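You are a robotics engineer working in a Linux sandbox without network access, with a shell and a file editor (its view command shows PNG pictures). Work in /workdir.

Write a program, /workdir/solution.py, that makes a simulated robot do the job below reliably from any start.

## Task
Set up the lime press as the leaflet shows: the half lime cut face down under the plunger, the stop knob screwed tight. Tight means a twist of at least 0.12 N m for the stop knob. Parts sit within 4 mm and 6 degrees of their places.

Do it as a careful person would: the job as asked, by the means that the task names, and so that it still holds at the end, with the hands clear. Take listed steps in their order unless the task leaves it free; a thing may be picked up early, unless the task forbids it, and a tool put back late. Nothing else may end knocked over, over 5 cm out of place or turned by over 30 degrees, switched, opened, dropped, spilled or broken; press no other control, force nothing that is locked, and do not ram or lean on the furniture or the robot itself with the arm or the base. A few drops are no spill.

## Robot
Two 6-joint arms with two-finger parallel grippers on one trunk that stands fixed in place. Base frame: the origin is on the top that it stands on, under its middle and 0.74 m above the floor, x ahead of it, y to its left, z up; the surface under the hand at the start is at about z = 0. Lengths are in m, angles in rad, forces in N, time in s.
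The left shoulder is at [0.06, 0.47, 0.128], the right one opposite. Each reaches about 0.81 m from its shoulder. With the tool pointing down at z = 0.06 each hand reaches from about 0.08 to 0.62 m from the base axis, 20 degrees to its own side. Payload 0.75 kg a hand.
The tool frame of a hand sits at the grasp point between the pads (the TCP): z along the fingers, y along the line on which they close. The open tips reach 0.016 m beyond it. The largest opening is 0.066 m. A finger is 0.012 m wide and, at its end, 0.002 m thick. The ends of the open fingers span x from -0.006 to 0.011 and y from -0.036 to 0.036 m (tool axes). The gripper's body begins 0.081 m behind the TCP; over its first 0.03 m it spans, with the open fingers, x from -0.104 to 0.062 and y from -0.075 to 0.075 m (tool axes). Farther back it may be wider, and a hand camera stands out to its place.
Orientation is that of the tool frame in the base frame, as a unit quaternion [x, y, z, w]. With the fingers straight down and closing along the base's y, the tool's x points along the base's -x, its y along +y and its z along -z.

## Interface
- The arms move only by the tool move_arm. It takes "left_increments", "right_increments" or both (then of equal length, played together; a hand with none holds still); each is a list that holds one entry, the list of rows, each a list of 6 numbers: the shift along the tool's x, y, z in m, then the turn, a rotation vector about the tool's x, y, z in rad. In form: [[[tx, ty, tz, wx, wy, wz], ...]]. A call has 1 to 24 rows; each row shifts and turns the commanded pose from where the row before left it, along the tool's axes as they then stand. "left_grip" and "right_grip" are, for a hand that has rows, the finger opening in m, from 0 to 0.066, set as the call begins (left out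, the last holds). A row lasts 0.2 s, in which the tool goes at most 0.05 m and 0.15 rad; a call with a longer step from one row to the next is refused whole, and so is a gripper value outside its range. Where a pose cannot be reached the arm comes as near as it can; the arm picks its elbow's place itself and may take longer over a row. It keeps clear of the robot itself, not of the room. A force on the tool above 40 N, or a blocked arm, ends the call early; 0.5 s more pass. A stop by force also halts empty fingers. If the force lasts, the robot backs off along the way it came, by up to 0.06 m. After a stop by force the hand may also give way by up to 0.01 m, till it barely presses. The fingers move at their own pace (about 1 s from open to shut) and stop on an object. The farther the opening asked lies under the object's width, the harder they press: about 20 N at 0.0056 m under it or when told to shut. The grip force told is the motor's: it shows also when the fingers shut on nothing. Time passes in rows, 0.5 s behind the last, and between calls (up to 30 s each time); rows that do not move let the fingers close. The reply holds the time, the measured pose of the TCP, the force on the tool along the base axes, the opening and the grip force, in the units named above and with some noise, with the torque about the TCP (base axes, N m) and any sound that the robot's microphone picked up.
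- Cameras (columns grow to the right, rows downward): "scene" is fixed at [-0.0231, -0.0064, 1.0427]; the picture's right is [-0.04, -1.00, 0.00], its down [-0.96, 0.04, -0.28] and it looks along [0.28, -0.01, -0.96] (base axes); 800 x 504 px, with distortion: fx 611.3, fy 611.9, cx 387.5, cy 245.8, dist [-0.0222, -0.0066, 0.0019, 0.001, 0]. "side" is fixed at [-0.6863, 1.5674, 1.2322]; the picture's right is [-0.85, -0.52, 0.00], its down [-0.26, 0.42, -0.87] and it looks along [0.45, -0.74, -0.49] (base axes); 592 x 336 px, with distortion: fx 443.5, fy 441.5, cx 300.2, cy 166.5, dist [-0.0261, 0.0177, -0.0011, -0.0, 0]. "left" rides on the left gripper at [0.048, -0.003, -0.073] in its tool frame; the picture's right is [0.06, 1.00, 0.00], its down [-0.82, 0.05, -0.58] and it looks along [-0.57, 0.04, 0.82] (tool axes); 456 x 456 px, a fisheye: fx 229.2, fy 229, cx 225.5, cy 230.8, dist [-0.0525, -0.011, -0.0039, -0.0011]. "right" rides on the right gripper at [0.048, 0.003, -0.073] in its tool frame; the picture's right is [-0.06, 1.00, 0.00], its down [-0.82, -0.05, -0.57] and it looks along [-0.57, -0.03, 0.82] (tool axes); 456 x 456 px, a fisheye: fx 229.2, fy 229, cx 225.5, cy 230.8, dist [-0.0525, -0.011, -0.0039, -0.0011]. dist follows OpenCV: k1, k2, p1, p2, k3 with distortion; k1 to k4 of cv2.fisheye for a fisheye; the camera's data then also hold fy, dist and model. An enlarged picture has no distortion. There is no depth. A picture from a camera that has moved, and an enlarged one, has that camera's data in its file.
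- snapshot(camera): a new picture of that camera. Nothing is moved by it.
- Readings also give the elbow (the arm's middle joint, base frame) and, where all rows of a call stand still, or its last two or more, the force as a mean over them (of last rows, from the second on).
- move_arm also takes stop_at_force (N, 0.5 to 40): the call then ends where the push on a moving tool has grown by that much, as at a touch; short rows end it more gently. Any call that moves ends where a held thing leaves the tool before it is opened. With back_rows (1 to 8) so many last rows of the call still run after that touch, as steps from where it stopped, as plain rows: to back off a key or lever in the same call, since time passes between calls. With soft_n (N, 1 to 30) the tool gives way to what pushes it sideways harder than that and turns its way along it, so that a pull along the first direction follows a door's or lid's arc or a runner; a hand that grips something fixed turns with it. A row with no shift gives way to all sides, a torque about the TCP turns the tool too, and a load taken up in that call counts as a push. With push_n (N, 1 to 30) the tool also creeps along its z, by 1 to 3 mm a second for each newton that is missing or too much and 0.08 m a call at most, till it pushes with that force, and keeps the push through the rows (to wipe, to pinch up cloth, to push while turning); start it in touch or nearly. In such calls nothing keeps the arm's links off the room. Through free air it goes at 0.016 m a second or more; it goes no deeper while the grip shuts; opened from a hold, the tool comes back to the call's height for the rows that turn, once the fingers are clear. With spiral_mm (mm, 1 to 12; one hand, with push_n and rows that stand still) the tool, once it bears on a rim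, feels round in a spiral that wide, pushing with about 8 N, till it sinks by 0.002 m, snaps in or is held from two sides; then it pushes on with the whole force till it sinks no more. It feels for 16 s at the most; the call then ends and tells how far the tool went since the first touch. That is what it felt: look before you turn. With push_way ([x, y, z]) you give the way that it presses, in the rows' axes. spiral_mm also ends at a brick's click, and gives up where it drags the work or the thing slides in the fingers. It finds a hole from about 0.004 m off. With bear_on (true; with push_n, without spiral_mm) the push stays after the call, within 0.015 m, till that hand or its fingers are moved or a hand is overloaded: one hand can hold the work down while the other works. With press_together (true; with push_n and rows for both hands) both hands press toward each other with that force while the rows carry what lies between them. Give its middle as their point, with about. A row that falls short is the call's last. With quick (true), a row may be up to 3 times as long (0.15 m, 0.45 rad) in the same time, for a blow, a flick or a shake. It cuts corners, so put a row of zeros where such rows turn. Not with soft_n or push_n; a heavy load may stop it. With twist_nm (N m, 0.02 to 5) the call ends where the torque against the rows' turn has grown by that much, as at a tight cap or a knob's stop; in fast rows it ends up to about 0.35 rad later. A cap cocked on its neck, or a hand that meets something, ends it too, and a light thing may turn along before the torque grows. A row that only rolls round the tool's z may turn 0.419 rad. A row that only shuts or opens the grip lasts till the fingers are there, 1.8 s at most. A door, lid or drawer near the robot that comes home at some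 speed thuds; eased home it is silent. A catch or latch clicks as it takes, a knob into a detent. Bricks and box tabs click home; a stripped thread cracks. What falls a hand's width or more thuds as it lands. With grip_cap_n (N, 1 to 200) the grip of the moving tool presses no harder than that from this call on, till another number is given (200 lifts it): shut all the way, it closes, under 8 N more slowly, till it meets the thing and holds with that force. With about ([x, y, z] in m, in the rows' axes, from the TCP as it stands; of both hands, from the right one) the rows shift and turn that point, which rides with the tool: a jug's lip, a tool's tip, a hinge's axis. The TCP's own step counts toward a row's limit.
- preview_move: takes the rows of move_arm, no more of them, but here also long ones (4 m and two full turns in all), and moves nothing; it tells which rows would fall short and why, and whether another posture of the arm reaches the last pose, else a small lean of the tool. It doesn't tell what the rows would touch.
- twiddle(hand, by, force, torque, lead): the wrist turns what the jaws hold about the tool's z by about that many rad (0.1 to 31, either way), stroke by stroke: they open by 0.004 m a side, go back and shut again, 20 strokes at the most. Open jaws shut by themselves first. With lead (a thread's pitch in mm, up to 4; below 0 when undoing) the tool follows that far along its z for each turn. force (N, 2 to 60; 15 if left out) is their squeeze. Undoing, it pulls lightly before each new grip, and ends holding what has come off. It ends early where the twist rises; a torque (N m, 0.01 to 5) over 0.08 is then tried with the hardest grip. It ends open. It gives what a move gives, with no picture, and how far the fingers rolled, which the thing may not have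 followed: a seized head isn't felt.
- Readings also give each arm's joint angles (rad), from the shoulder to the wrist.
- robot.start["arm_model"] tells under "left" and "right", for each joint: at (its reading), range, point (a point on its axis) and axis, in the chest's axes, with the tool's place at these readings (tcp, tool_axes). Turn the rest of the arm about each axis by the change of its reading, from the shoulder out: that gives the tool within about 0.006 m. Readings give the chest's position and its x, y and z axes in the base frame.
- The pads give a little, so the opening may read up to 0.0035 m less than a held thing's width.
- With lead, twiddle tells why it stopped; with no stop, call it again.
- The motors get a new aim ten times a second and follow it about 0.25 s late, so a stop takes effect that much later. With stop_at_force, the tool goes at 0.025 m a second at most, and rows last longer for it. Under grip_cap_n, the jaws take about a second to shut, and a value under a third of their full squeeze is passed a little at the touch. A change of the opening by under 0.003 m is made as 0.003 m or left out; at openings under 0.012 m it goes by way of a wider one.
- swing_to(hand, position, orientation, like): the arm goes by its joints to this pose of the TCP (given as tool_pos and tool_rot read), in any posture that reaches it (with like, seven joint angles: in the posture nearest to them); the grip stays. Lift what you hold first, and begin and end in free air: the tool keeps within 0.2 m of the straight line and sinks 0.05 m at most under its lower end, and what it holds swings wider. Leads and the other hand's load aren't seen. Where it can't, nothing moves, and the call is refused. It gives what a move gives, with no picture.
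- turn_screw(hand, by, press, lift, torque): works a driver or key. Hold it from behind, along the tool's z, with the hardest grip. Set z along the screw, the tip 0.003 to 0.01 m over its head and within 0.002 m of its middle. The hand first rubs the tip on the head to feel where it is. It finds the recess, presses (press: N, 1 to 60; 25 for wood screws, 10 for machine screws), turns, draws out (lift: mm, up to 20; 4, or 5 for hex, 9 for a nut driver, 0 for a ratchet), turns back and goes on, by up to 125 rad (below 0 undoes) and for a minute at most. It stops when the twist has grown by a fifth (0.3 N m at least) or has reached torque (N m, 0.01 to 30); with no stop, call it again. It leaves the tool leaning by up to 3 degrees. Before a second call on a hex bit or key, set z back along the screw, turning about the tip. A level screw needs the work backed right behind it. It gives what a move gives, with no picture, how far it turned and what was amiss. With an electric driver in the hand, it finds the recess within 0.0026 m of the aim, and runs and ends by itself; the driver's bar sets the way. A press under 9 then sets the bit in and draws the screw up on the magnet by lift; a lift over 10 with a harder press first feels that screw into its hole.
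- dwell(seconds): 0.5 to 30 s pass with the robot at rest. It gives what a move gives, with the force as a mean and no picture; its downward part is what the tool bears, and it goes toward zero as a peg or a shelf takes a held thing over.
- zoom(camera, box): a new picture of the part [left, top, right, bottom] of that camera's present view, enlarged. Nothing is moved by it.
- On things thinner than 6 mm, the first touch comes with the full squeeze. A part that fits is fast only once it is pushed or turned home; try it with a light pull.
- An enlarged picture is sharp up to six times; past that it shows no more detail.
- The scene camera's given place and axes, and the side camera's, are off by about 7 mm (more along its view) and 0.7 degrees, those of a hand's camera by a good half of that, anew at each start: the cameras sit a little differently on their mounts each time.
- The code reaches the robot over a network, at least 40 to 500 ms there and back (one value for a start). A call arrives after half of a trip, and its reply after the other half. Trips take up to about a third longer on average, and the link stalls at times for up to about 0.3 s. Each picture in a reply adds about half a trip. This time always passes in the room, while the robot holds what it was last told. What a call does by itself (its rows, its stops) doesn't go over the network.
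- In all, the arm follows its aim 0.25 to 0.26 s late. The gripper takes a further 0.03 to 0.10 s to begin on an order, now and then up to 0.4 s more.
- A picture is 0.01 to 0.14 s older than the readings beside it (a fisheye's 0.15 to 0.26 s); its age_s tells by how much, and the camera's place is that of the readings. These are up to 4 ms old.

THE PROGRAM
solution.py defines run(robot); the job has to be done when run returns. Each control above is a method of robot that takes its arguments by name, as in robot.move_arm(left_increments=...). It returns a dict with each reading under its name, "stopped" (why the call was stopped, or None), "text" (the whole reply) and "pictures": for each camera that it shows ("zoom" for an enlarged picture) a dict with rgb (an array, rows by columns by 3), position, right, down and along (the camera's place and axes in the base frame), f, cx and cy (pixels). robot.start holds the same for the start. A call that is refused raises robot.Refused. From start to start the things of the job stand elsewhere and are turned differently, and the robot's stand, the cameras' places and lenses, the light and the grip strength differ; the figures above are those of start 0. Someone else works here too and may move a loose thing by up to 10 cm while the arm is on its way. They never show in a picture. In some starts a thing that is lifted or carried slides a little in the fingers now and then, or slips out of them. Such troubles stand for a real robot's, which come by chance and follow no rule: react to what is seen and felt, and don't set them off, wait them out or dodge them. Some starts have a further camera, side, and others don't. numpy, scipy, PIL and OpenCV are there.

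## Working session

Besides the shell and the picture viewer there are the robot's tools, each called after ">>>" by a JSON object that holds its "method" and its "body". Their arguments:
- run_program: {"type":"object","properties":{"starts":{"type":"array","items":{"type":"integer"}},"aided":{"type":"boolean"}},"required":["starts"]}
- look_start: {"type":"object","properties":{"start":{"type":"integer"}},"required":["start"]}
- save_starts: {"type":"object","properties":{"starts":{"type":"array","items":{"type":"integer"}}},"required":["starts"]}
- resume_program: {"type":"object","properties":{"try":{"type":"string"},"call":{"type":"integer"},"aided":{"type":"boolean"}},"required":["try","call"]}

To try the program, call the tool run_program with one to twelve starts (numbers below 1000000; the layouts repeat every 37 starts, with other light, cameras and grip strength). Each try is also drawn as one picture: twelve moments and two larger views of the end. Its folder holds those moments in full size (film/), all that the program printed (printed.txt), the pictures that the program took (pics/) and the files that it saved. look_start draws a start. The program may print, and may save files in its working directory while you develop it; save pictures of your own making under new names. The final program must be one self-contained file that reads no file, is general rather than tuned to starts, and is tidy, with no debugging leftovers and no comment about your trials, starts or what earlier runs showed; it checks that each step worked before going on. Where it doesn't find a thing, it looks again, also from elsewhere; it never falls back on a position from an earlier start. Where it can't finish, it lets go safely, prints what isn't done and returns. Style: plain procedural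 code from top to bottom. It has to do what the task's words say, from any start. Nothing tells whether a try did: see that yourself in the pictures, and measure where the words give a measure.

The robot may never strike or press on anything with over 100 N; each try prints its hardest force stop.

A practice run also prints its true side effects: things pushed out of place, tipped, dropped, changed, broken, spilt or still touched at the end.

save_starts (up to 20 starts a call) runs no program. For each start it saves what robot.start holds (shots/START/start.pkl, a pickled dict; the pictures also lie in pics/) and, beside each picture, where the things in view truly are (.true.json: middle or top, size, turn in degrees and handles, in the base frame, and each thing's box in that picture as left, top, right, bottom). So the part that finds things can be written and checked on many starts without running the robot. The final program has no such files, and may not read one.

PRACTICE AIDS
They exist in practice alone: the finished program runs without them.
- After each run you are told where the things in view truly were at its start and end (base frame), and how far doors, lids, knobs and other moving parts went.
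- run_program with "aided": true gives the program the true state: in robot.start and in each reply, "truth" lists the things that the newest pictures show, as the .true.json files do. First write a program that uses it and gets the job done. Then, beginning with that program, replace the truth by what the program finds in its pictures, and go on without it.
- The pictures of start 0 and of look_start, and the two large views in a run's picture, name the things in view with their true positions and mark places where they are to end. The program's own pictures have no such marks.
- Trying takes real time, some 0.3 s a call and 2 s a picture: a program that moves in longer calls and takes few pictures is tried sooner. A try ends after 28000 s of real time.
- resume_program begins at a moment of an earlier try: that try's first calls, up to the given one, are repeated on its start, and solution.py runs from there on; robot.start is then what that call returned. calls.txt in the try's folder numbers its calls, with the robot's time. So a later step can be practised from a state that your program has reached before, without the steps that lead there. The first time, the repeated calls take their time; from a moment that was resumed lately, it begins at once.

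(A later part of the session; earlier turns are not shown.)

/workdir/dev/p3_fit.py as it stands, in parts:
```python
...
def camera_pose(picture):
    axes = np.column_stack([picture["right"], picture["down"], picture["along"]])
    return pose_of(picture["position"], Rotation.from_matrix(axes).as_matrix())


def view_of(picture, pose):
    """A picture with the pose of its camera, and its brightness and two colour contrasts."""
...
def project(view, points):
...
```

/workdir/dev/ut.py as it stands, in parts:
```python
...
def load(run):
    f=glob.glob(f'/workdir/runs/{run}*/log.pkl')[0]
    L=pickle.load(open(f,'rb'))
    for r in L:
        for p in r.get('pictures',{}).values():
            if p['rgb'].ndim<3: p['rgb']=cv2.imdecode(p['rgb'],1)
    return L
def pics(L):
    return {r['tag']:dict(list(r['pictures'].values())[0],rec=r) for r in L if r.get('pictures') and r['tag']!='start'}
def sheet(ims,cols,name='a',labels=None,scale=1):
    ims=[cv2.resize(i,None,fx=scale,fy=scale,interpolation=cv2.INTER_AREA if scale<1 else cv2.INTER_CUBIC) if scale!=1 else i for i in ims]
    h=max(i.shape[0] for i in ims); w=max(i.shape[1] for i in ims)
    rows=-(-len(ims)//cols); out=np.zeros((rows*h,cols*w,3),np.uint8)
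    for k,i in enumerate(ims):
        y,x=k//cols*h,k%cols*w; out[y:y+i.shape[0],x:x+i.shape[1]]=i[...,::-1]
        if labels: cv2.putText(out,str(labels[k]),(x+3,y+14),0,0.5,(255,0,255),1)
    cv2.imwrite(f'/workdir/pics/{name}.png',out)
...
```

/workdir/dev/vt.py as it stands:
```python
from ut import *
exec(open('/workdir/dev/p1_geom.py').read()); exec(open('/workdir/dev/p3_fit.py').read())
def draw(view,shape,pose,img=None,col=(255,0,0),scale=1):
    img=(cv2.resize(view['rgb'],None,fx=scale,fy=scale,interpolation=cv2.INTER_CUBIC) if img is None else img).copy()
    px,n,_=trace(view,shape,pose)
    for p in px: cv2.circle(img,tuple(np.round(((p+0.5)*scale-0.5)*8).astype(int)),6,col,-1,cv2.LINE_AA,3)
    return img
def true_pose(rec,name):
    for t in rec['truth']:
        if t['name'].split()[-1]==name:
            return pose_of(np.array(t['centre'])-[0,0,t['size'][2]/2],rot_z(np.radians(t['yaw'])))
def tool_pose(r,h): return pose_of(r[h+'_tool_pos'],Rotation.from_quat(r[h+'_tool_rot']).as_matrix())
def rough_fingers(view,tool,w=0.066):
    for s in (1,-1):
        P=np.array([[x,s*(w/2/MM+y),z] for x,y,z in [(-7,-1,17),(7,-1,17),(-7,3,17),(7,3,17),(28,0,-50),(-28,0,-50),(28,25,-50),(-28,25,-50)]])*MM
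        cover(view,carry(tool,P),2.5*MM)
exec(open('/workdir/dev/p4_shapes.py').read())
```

```bash
cd /workdir/dev; cat > col.py <<'EOF'
from vt import *
from kin import start,truth
XS=np.arange(0.72,0.02,-0.002); YS=np.arange(0.32,-0.72,-0.002)
def ortho(v,z):
    G=np.stack(np.broadcast_arrays(XS[:,None],YS[None],z+0*XS[:,None]),-1)
    px=project(v,G).astype(np.float32); return cv2.remap(v['rgb'],px[...,0],px[...,1],cv2.INTER_LINEAR)
def feats(im):
    L=np.log(cv2.GaussianBlur(im.astype(np.float32),(0,0),1)+8)
    return np.dstack([L[...,1]-L[...,0],L[...,1]-L[...,2],L[...,1]])
ims=[]; ims2=[]; ims3=[]
for i in range(12):
    p=pics(load('013_start%d/'%i))['scene']; v=view_of(p,camera_pose(p)); im=ortho(v,0.02); F=feats(im)
    ref=np.median(F[90:300,60:420].reshape(-1,3),0); F=F-ref
    ims.append(im); ims2.append(np.clip(F[...,:1].repeat(3,2)*700+60,0,255).astype(np.uint8)); ims3.append(np.clip(F[...,1:2].repeat(3,2)*300+128,0,255).astype(np.uint8))
sheet(ims,4,'a',scale=0.85); sheet(ims2,4,'b',scale=0.85); sheet(ims3,4,'c',scale=0.85)
EOF
python3 col.py
```

```text
Traceback (most recent call last):
  File "/workdir/dev/col.py", line 12, in <module>
    p=pics(load('013_start%d/'%i))['scene']; v=view_of(p,camera_pose(p)); im=ortho(v,0.02); F=feats(im)
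           ~~~~^^^^^^^^^^^^^^^^^^
  File "/workdir/dev/ut.py", line 4, in load
    f=glob.glob(f'/workdir/runs/{run}*/log.pkl')[0]
      ~~~~~~~~~~~~~~~~~~~~~~~~~~~~~~~~~~~~~~~~~~^^^
IndexError: list index out of range
```

View /workdir/pics/a.png

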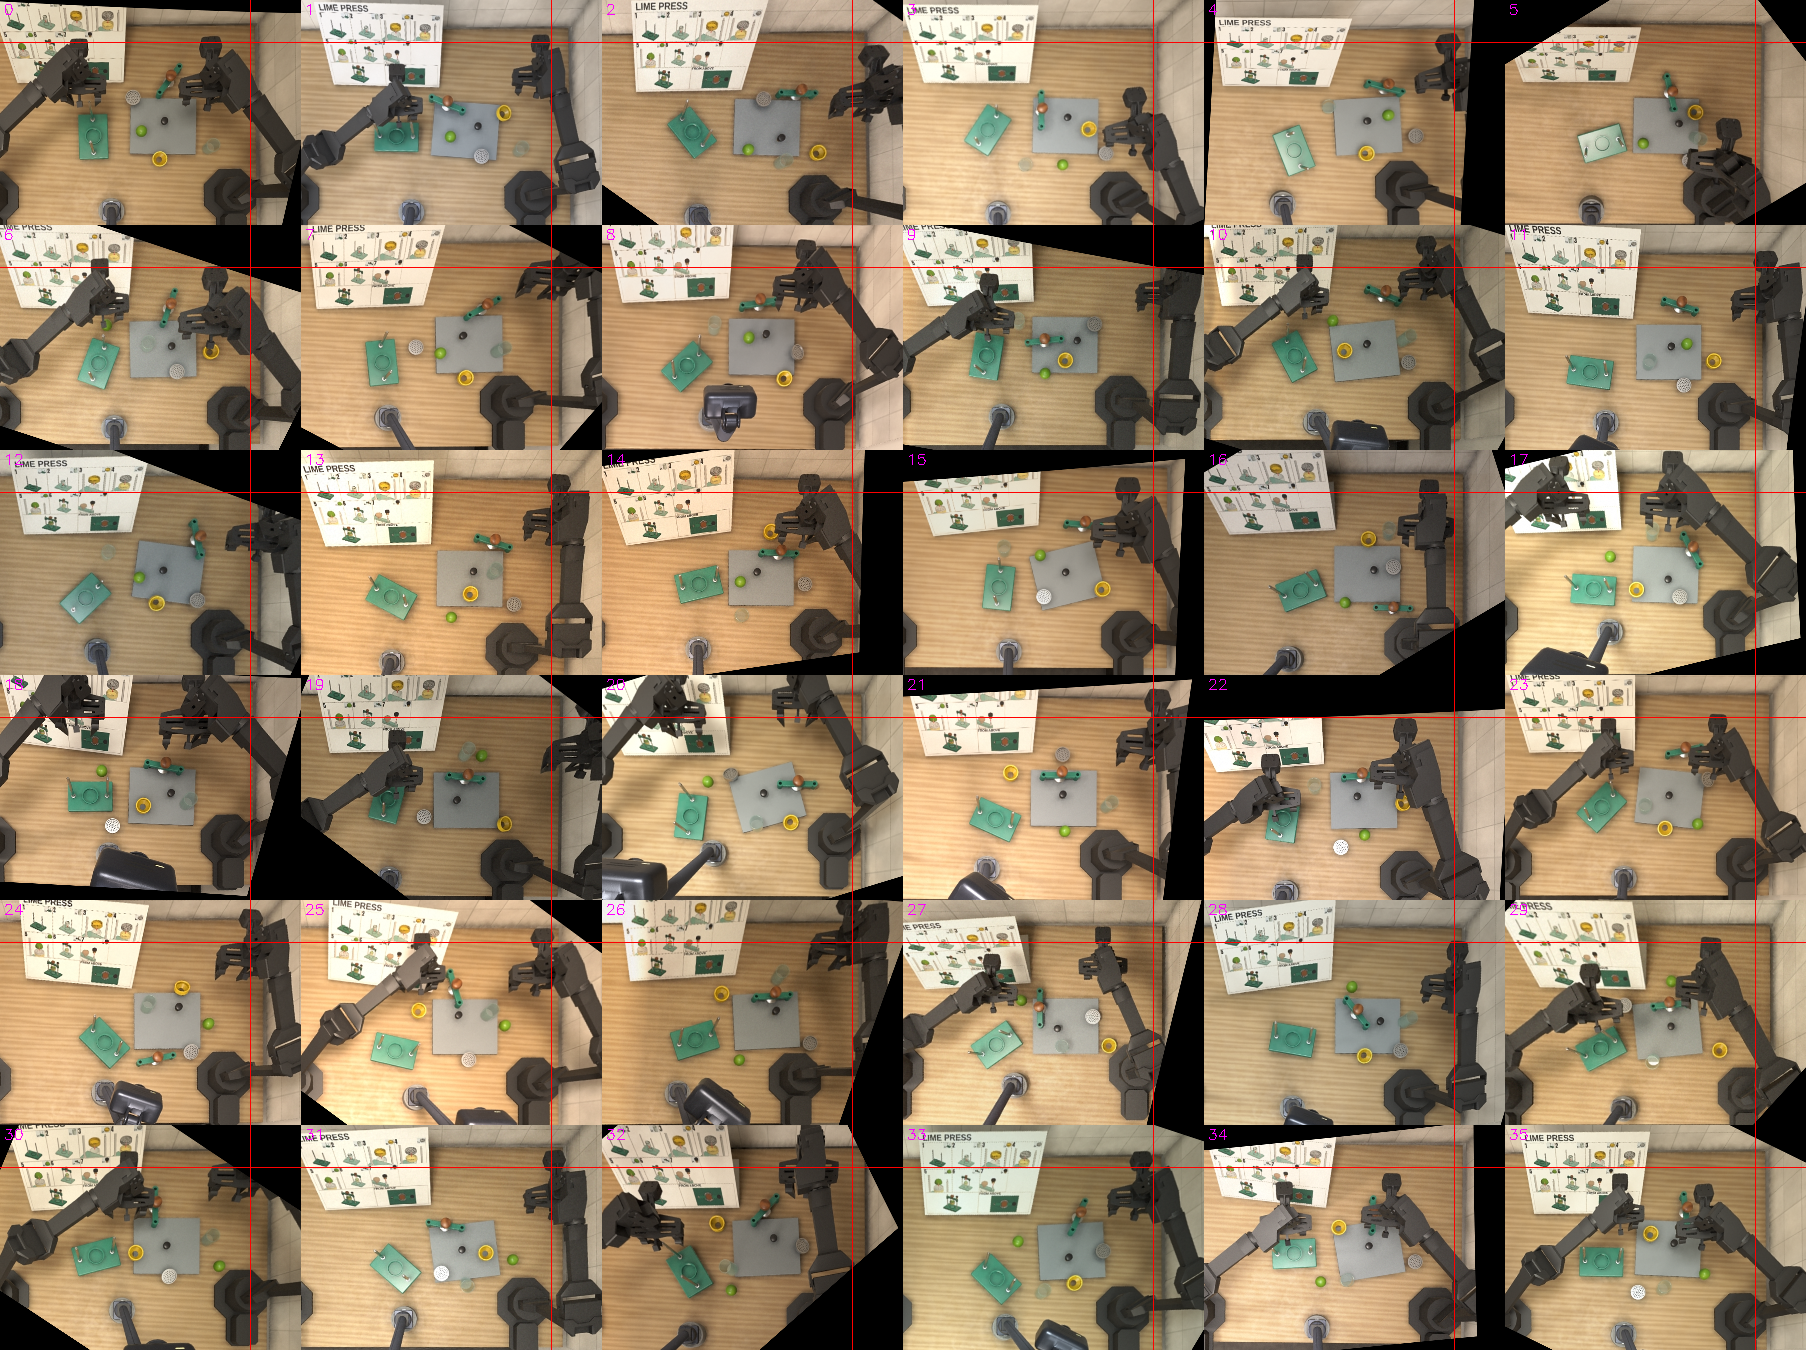

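View /workdir/pics/b.png

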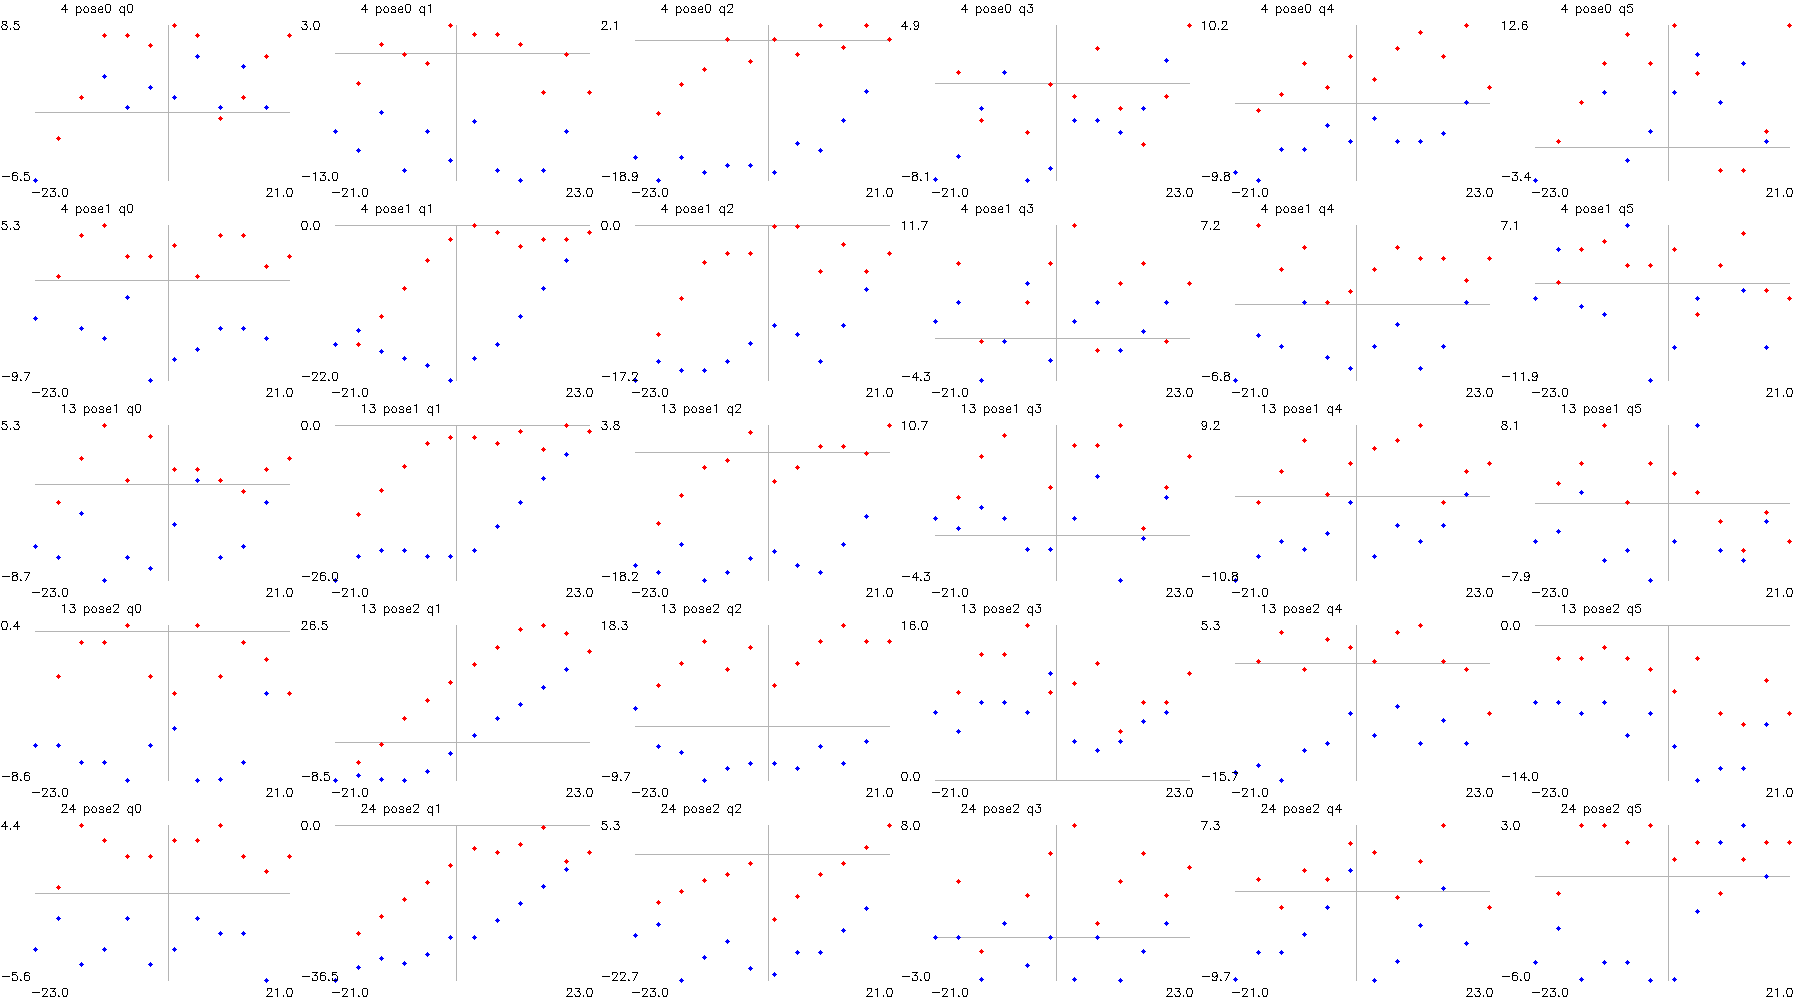

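```bash
cd /workdir/dev; ls; cat build.py; cat p1_geom.py p2_arm.py
```

```text
D.pkl
ba.py
build.py
col.py
exphead.py
fing.pkl
fing.py
fing2.py
herr.pkl
herr.py
herr2.py
kin.py
lag.py
lag2.py
lag3.py
p1_geom.py
p2_arm.py
p3_fit.py
p4_shapes.py
p5_belief.py
p6_move.py
shapes0.py
t1.py
t2.py
t3.py
ut.py
vt.py
x_data.py
import sys,glob
parts=sorted(glob.glob('/workdir/dev/p[0-9]*_*.py'))
src=''.join(open(p).read() for p in parts)
for extra in sys.argv[1:]: src+='\n\n'+open(extra).read()
open('/workdir/solution.py','w').write(src)
print(len(src.split('\n')),'lines')
import numpy as np
import cv2
from scipy.spatial.transform import Rotation

MM = 0.001
DEG = np.pi / 180
UP = np.array([0.0, 0.0, 1.0])


# ---------------------------------------------------------------- poses

def unit(v):
    return v / np.maximum(np.linalg.norm(v, axis=-1, keepdims=True), 1e-12)


def rot_y(a):
    return np.array([[np.cos(a), 0, np.sin(a)], [0, 1, 0], [-np.sin(a), 0, np.cos(a)]])


def rot_z(a):
    return np.array([[np.cos(a), -np.sin(a), 0], [np.sin(a), np.cos(a), 0], [0, 0, 1]])


def rot_of(vector):
    return cv2.Rodrigues(np.array(vector, float))[0]


def vector_of(rot):
    return Rotation.from_matrix(rot).as_rotvec()


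def pose_of(point=(0, 0, 0), rot=np.eye(3)):
    pose = np.eye(4)
    pose[:3, :3] = rot
    pose[:3, 3] = point
    return pose


def inverse(pose):
    return pose_of(-pose[:3, :3].T @ pose[:3, 3], pose[:3, :3].T)


def carry(pose, points):
    return np.asarray(points, float) @ pose[:3, :3].T + pose[:3, 3]


def nudged(pose, step):
    """The pose shifted by step[:3] and turned about its own origin by step[3:], in the outer axes."""
    return pose_of(pose[:3, 3] + step[:3], rot_of(step[3:]) @ pose[:3, :3])


def shifted(pose, shift):
    return pose_of(pose[:3, 3] + shift, pose[:3, :3])


def gap(goal, pose):
    """The step that nudges pose onto goal."""
    return np.r_[goal[:3, 3] - pose[:3, 3], vector_of(goal[:3, :3] @ pose[:3, :3].T)]


def angle_between(a, b):
    return np.arccos(np.clip(unit(a) @ unit(b), -1, 1))


def turn_onto(a, b):
    """The least rotation that takes direction a to direction b."""
    return rot_of(unit(np.cross(a, b)) * angle_between(a, b))


def heading(v):
    return np.arctan2(v[1], v[0])


def wrapped(a):
    return (a + np.pi) % (2 * np.pi) - np.pi




# ---------------------------------------------------------------- the arms' geometry

SHOULDER = {"left": np.array([0.06, 0.47, 0.128]), "right": np.array([0.06, -0.47, 0.128])}
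READ_SIGNS = {"left": np.array([-1, 1, 1, -1, 1, -1]), "right": np.ones(6)}
UPPER_ARM = np.array([0.0595, 0, 0.3])
FOREARM = 0.3
HAND_LENGTH = 0.1998
JOINT_LOW = np.array([-2.0, -1.6, 0.36, -2.6, 0.3, -2.95])
JOINT_HIGH = np.array([2.0, 1.15, 2.75, 2.6, 2.15, 2.95])


def links_at(hand, q):
    """The elbow, the wrist, the six joint axes and the tool's pose."""
    upper = rot_z(q[0]) @ rot_y(q[1])
    fore = upper @ rot_y(q[2])
    rolled = fore @ rot_z(q[3])
    rot = rolled @ rot_y(q[4]) @ rot_z(q[5])
    elbow = SHOULDER[hand] + upper @ UPPER_ARM
    wrist = elbow + FOREARM * fore[:, 2]
    axes = np.array([UP, upper[:, 1], upper[:, 1], fore[:, 2], rolled[:, 1], rot[:, 2]])
    return elbow, wrist, axes, pose_of(wrist + HAND_LENGTH * rot[:, 2], rot)


def tool_at(hand, q):
    return links_at(hand, q)[3]


def jacobian(hand, q):
    elbow, wrist, axes, tool = links_at(hand, q)
    pivots = np.array([SHOULDER[hand], SHOULDER[hand], elbow, wrist, wrist, wrist])
    return np.c_[np.cross(axes, tool[:3, 3] - pivots), axes].T


def joints_at(hand, tool):
    """The joint angles for a tool pose, elbow up; out of reach, those of the stretched arm."""
    span = tool[:3, 3] - HAND_LENGTH * tool[:3, 2] - SHOULDER[hand]
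    upper, bend, far = np.linalg.norm(UPPER_ARM), np.arctan2(UPPER_ARM[0], UPPER_ARM[2]), np.linalg.norm(span)
    at_shoulder = np.arccos(np.clip((upper**2 + far**2 - FOREARM**2) / (2 * upper * far), -1, 1))
    at_elbow = np.arccos(np.clip((upper**2 + FOREARM**2 - far**2) / (2 * upper * FOREARM), -1, 1))
    swing, lean, fold = heading(span), angle_between(span, UP) - at_shoulder - bend, np.pi - at_elbow + bend
    rest = (rot_z(swing) @ rot_y(lean + fold)).T @ tool[:3, :3]
    return np.array([swing, lean, fold, heading(rest[:, 2]), np.arccos(np.clip(rest[2, 2], -1, 1)),
                     np.arctan2(rest[2, 1], -rest[2, 0])])


def pointing(azimuth, tilt):
    """The tool's axes with the fingers leaning from straight down toward the azimuth, the camera under them."""
    return rot_z(azimuth) @ rot_y(np.pi - tilt)
```

```bash
cd /workdir/dev; cat p3_fit.py p4_shapes.py
```

```text
# ---------------------------------------------------------------- outlines

def turned(profile, soft=(), x=0.0):
    """A solid of revolution. The profile (radius, height in mm) runs up the outside; soft corners show no crease."""
    corners = np.array(profile, float) * MM
    raster = np.zeros((800, 160), np.uint8)
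    cv2.fillPoly(raster, [np.round(corners / (0.25 * MM) * 16 + [0, 64]).astype(np.int32)], 1, shift=4)
    raster = cv2.erode(raster, np.ones((3, 3), np.uint8), borderType=cv2.BORDER_REPLICATE)
    sharp = np.array([i not in soft for i in range(len(corners))])
    return {"corners": corners, "sharp": sharp, "at": np.array([x * MM, 0, 0]), "raster": raster > 0}


def slab(half_x, half_y, bottom, top, rounding):
    """A box with rounded edges, in mm."""
    return {"at": np.array([0, 0, (bottom + top) / 2]) * MM, "rounding": rounding * MM,
            "half": (np.array([half_x, half_y, (top - bottom) / 2]) - rounding) * MM}


def inside(piece, points):
    p = points - piece["at"]
    if "half" in piece:
        return np.linalg.norm(np.maximum(np.abs(p) - piece["half"], 0), axis=-1) < piece["rounding"] - 0.25 * MM
    col = np.clip(np.hypot(p[..., 0], p[..., 1]) / (0.25 * MM) + 0.5, 0, 159).astype(int)
    row = np.clip(p[..., 2] / (0.25 * MM) + 4.5, 0, 799).astype(int)
    return piece["raster"][row, col]


def along_line(a, b, spacing):
    count = max(1, int(np.linalg.norm(b - a) / spacing))
    share = (np.arange(count)[:, None] + 0.5) / count
    return a + share * (b - a), np.tile(unit(b - a), (count, 1))


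def turned_outline(piece, eye, spacing):
    corners, found = piece["corners"], []
    sides = np.diff(corners, axis=0)
    normals = unit(np.c_[sides[:, 1], -sides[:, 0]])
    reach, bearing = np.hypot(eye[0], eye[1]), heading(eye)
    for i, (radius, height) in enumerate(corners):
        if radius == 0:
            continue
        count = max(12, int(2 * np.pi * radius / spacing))
        turn = bearing + (np.arange(count) + 0.5) * 2 * np.pi / count
        toward = np.c_[reach * np.cos(turn - bearing) - radius, np.full(count, eye[2] - height)]
        before, after = toward @ normals[i - 1] > 0, toward @ normals[i % len(normals)] > 0
        turn = turn[(before | after) if piece["sharp"][i] else (before != after)]
        found.append((np.c_[radius * np.cos(turn), radius * np.sin(turn), np.full(len(turn), height)],
                      np.c_[-np.sin(turn), np.cos(turn), np.zeros(len(turn))]))
    for (r0, z0), (r1, z1), (out, up) in zip(corners, corners[1:], normals):
        cosine = (out * r0 - up * (eye[2] - z0)) / (out * reach) if out > 0.05 else 2
        for turn in (bearing + np.arccos(cosine) * np.array([-1, 1]) if abs(cosine) < 1 else ()):
            way = np.array([np.cos(turn), np.sin(turn), 0])
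            found.append(along_line(r0 * way + z0 * UP, r1 * way + z1 * UP, spacing))
    return found


def slab_outline(piece, eye, spacing):
    found = []
    for axis in range(3):
        way = np.eye(3)[axis]
        for signs in ((1, 1), (1, -1), (-1, 1), (-1, -1)):
            middle = np.insert(np.array(signs, float), axis, 0) * piece["half"]
            for normal in (unit(np.cross(way, eye - middle)) * s for s in (1, -1)):
                if np.all(normal * middle >= 0):
                    centre, half = middle + normal * piece["rounding"], way * piece["half"]
                    found.append(along_line(centre - half, centre + half, spacing))
    return found


def outline(shape, eye, spacing):
    """Points and tangents of the edges of a shape that can be seen from the eye (all in the shape's frame)."""
    found = [along_line(a, b, spacing) for a, b in shape.get("lines", ())]
    for piece in shape.get("pieces", ()):
        edges = (slab_outline if "half" in piece else turned_outline)(piece, eye - piece["at"], spacing)
        found += [(points + piece["at"], tangents) for points, tangents in edges]
    points, tangents = (np.concatenate(column) for column in zip(*found))
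    if "pieces" in shape and not shape.get("clear"):
        steps = np.r_[0.7, 1.2, 2, 3, np.arange(4.5, 60, 2), np.arange(60, 170, 4)] * MM
        rays = points[:, None] + unit(eye - points)[:, None] * steps[:, None]
        hidden = np.any([inside(piece, rays).any(axis=1) for piece in shape["pieces"]], axis=0)
        points, tangents = points[~hidden], tangents[~hidden]
    return points, tangents


# ---------------------------------------------------------------- pictures

def camera_pose(picture):
    axes = np.column_stack([picture["right"], picture["down"], picture["along"]])
    return pose_of(picture["position"], Rotation.from_matrix(axes).as_matrix())


def view_of(picture, pose):
    """A picture with the pose of its camera, and its brightness and two colour contrasts."""
    view = dict(picture, pose=pose)
    red, green, blue = cv2.GaussianBlur(picture["rgb"].astype(np.float32), (0, 0), 0.9).transpose(2, 0, 1)
    view["tones"] = np.dstack([(red + green + blue) / 3 + 25, 2.0 * (green - red), 1.0 * (green - blue)])
    view["open"] = np.ones(red.shape, np.uint8)
    if picture.get("model") == "fisheye":
        rows, cols = np.indices(red.shape)
        view["open"][np.hypot(cols - picture["cx"], rows - picture["cy"]) > 0.47 * red.shape[1]] = 0
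    return view


def project(view, points):
    p = carry(inverse(view["pose"]), points)
    x, y, z = p[..., 0], p[..., 1], p[..., 2]
    k = view.get("dist")
    if view.get("model") == "fisheye":
        radius = np.maximum(np.hypot(x, y), 1e-9)
        a = np.arctan2(radius, z)
        scale = a * (1 + k[0] * a**2 + k[1] * a**4 + k[2] * a**6 + k[3] * a**8) / radius
        x, y = x * scale, y * scale
    else:
        x, y = x / np.maximum(z, 1e-4), y / np.maximum(z, 1e-4)
        if k is not None:
            rr = np.minimum(x * x + y * y, 2.0)
            scale = 1 + k[0] * rr + k[1] * rr**2 + k[4] * rr**3
            x, y = (x * scale + 2 * k[2] * x * y + k[3] * (rr + 2 * x * x),
                    y * scale + 2 * k[3] * x * y + k[2] * (rr + 2 * y * y))
    return np.stack([view["cx"] + view["f"] * x, view["cy"] + view.get("fy", view["f"]) * y], axis=-1)


def sampled(image, pixels):
    pixels = pixels.astype(np.float32)
    return cv2.remap(image, pixels[..., 0], pixels[..., 1], cv2.INTER_LINEAR, borderMode=cv2.BORDER_REPLICATE)


def in_sight(view, pixels):
    rows, cols = view["open"].shape
    col, row = np.round(np.clip(pixels, -1, 5000)).astype(int).T
    within = (col >= 3) & (col < cols - 3) & (row >= 3) & (row < rows - 3)
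    return within & (view["open"][np.clip(row, 0, rows - 1), np.clip(col, 0, cols - 1)] > 0)


def cover(view, points, margin=1.0 * MM):
    """Marks the part of a view behind the hull of these points as hidden."""
    local = carry(inverse(view["pose"]), points)
    points = points[local[:, 2] > 5 * MM]
    if len(points) > 2:
        hull = cv2.convexHull(np.clip(project(view, points), -20000, 20000).astype(np.int32))
        cv2.fillConvexPoly(view["open"], hull, 0)
        width = 2 * margin * view["f"] / np.linalg.norm(local, axis=1).mean()
        cv2.polylines(view["open"], [hull], True, 0, max(1, int(width)))


# ---------------------------------------------------------------- fitting a shape to edges

def trace(view, shape, pose):
    """The shape's edges in a view: pixels, normals, and how a nudge of the pose moves each along its normal."""
    eye = carry(inverse(pose), view["pose"][:3, 3])
    spacing = max(1.0 * MM, 4 * np.linalg.norm(eye) / view["f"])
    points, tangents = outline(shape, eye, spacing)
    points, tangents = carry(pose, points), tangents @ pose[:3, :3].T
    pixels = project(view, points)
    slopes = np.stack([project(view, points + 1e-5 * way) - pixels for way in np.eye(3)], axis=-1) / 1e-5
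    along = np.einsum("nij,nj->ni", slopes, tangents)
    keep = in_sight(view, pixels) & (np.linalg.norm(along, axis=1) > 0.25 * np.linalg.norm(slopes, axis=(1, 2)))
    normals = unit(along[keep])[:, ::-1] * [1, -1]
    shift = np.einsum("ni,nij->nj", normals, slopes[keep])
    return pixels[keep], normals, np.c_[shift, np.cross(points[keep] - pose[:3, 3], shift)]


def crossings(view, pixels, normals, reach, faint):
    """Offsets and strengths (0 to 1) of the picture's edges along each normal."""
    offsets = np.arange(-reach - 2, reach + 3)
    line = pixels[:, None] + offsets[:, None] * normals[:, None]
    side = normals[:, None, ::-1] * [1, -1]
    tones = sum(sampled(view["tones"], line + s * side) for s in (-2, -1, 0, 1, 2)) / 5
    slope = np.linalg.norm(tones[:, 2:] - tones[:, :-2], axis=2) / 2
    before, here, after = slope[:, :-2], slope[:, 1:-1], slope[:, 2:]
    peak = (here > before) & (here >= after)
    places = offsets[2:-2] + np.where(peak, 0.5 * (after - before) / np.maximum(2 * here - before - after, 1e-9), 0)
    return places, peak * here**3 / (here**3 + (faint * tones[:, 2:-2, 0])**3)


def edge_maps(view, shrink, faint):
    """Edge strength for eight directions in a shrunk picture."""
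    tones = cv2.resize(view["tones"], None, fx=1 / shrink, fy=1 / shrink, interpolation=cv2.INTER_AREA)
    tones = cv2.GaussianBlur(tones, (0, 0), 0.7)
    gx, gy = cv2.Sobel(tones, -1, 1, 0, scale=1 / 8), cv2.Sobel(tones, -1, 0, 1, scale=1 / 8)
    whole = np.sum(gx * gx + gy * gy, axis=2) + 1e-9
    maps = []
    for a in np.arange(8) * np.pi / 8:
        part = np.sum((gx * np.cos(a) + gy * np.sin(a))**2, axis=2)
        strength = ((part / whole)**3 * part / (part + (faint * tones[..., 0])**2)).astype(np.float32)
        maps.append(cv2.GaussianBlur(strength, (0, 0), 0.8) - 0.7 * cv2.GaussianBlur(strength, (0, 0), 4))
    return np.array(maps)


def first_guesses(view, shape, expected, doubt, tries):
    """Poses drawn from the doubt, each shifted across the line of sight to where its outline best covers edges."""
    pixels = trace(view, shape, expected)[0]
    if len(pixels) < 12:
        return []
    across = view["pose"][:3, :2]
    slopes = (project(view, expected[:3, 3] + 1e-4 * across.T) - project(view, expected[:3, 3])).T / 1e-4
    shrink = max(1.0, np.ptp(pixels, axis=0).max() / 70)
    spread = np.sqrt(np.linalg.eigvalsh(slopes @ across.T @ doubt[:3, :3] @ across @ slopes.T)[-1])
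    steps = int(min(2.5 * spread / shrink + 2, 45))
    maps = np.pad(edge_maps(view, shrink, 2 * shape.get("faint", 0.015)), [(0, 0)] + [(steps + 2, steps + 2)] * 2)
    draws = np.random.default_rng(0).multivariate_normal(np.zeros(6), doubt, tries)
    draws[0] = 0
    draws[:, :3] -= 0.6 * draws[:, :3] @ across @ across.T
    found = []
    for seed in (nudged(expected, draw) for draw in draws):
        spots, normals, _ = trace(view, shape, seed)
        ways = np.round(np.arctan2(normals[:, 1], normals[:, 0]) / (np.pi / 8)).astype(int) % 8
        score = np.zeros((2 * steps + 1, 2 * steps + 1), np.float32)
        for way, (col, row) in zip(ways, np.round((spots + 0.5) / shrink + 1.5).astype(int)):
            score += maps[way, row:row + 2 * steps + 1, col:col + 2 * steps + 1]
        peaks = np.argwhere(score == cv2.dilate(score, np.ones((5, 5))))
        for row, col in peaks[np.argsort(-score[tuple(peaks.T)])[:2]]:
            shift = across @ np.linalg.solve(slopes, np.array([col - steps, row - steps]) * shrink)
            found.append((score[row, col] / max(len(spots), len(pixels)), shifted(seed, shift)))
    return [pose for _, pose in sorted(found, key=lambda pair: -pair[0])[:2 + tries // 6]]


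def refine(views, shape, pose, expected, trust, widths):
    """Pulls the outline onto the edges, narrowing the band it looks in. Gives the pose, the share of the
    outline that lies on edges and the information matrix of the pose."""
    share, information = 0.0, trust
    for width in widths:
        bands = []
        for view in views:
            pixels, normals, slopes = trace(view, shape, pose)
            if len(pixels):
                bands.append((slopes, *crossings(view, pixels, normals, int(3 * width + 2), shape.get("faint", 0.015))))
        if sum(len(band[0]) for band in bands) < 12:
            return pose, 0.0, trust
        slopes, places, strengths = (np.concatenate(column) for column in zip(*bands))
        step, pull = np.zeros(6), gap(expected, pose)
        for _ in range(6):
            weights = strengths * np.exp(-0.5 * ((places - (slopes @ step)[:, None]) / width)**2)
            total = weights.sum(axis=1)
            aims = (weights * places).sum(axis=1) / (total + 1e-9)
            belief = total / (total + 0.15) / (10 * width**2)
            information = trust + slopes.T @ (slopes * belief[:, None])
            step = np.linalg.solve(information, slopes.T @ (belief * aims) + trust @ pull)
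        pose, share = nudged(pose, step), weights.max(axis=1).mean()
    return pose, share, information


def doubt_of(shift, turn):
    """The covariance of a pose from the spreads (one number or three each) of its place and its turn."""
    return np.diag(np.r_[np.broadcast_to(shift, 3), np.broadcast_to(turn, 3)]**2)


def fit(views, shape, expected, doubt, tries=0):
    """The best fit of a shape near the expected pose, searched for from so many seeds in the first view."""
    trust = np.linalg.inv(doubt)
    starts = [expected] + (first_guesses(views[0], shape, expected, doubt, tries) if tries else [])
    rough = [refine(views, shape, start, expected, trust, (5, 3, 2, 1.4)) for start in starts]
    marks = [share - 0.002 * gap(expected, pose) @ trust @ gap(expected, pose) for pose, share, _ in rough]
    return refine(views, shape, rough[np.argmax(marks)][0], expected, trust, (1.2, 1.0))


# ---------------------------------------------------------------- the parts (mm, from the middle of the underside)

POST = [(0, 16.5), (8.8, 16.5), (8.8, 22.6), (5, 22.6)]
SLEEVE = [(5.9, 0), (12, 0), (12, 29.4), (5.9, 29.4), (5.9, 0)]
DOME = [(22.5 * np.cos(a), 2.5 + 23 * np.sin(a)) for a in np.arange(0, 90, 10) * DEG]
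SHAPES = {
    "base": {"pieces": [
        slab(87.5, 57.5, 0.4, 16.5, 3.2),
        turned([(0, 15.5), (32.2, 15.5), (32.2, 16.5), (32.2, 23.7), (28.2, 23.7), (26.2, 21.6), (26.2, 16.5),
                (0, 16.5)], soft=(1,)),
        turned(POST + [(5, 176), (2.5, 180), (0, 180)], soft=(3, 4), x=-65.2),
        turned(POST + [(5, 170), (3.8, 172), (2.95, 172), (2.95, 181.4), (2, 183), (0, 183)], soft=(3, 4, 6, 7),
               x=65.2)]},
    "glass": {"clear": True, "faint": 0.006,
              "pieces": [turned([(0, 0), (25.3, 0), (26, 60), (23, 60), (22.1, 6.3), (0, 6.3)])]},
    "collar": {"pieces": [turned([(12, 0), (19.6, 0), (22.7, 3.8), (22.7, 7), (29, 7), (29, 22), (25.4, 22),
                                  (24.5, 21), (24.5, 12), (12, 3), (12, 0)], soft=(2, 3))]},
    "strainer": {"pieces": [turned([(0, 0), (20.5, 0), (24.3, 3.8), (24.3, 7.2), (29, 7.2), (29, 18), (25.9, 18),
                                    (25.9, 13.2), (0, 13.2)], soft=(2, 3))]},
    "lime": {"pieces": [turned([(0, 0), (22.5, 0)] + DOME + [(0, 25.5)], soft=range(2, 13))]},
    "bar": {"pieces": [
        slab(56.7, 10.7, 16.2, 29.3, 2), turned(SLEEVE, x=65), turned(SLEEVE, x=-65),
        turned([(0, 0), (22, 0), (22, 8.1), (19.1, 12.2), (10, 18), (10, 41), (19.8, 46), (19.8, 57), (17.5, 60),
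                (0, 64)], soft=range(2, 10))]},
    "knob": {"pieces": [turned([(0, 0), (9, 0), (9, 14), (13, 14), (14, 15), (14, 25), (11.3, 27.6), (0, 28)],
                               soft=range(3, 8))]},
    "board": {"pieces": [slab(130, 110, 0, 10, 1)]},
}

FINGER_EDGES = np.array([[(4.5, -0.6, 16), (-4.6, 0.5, 16)], [(-2.5, 0.1, 14.2), (-23.9, 6, -45)],
                         [(8.5, 2.5, 14.8), (14.6, 14.9, -15)]]) * MM
FINGER_HULL = np.array([(7, -0.8, 16.5), (-6, 0.5, 16.5), (-2, 0, 16), (8.5, 2, 16.5), (-28, 7, -56), (30, 5, -56),
                        (22, 27, -44), (38, 10, -55), (38, 60, -55), (-28, 45, -70)]) * MM


def at_fingers(points, width):
    """Points of one finger, given from its pad, for both fingers at this opening (tool frame)."""
    return [(points + [0, width / 2, 0]) * [1, side, 1] for side in (1, -1)]
```

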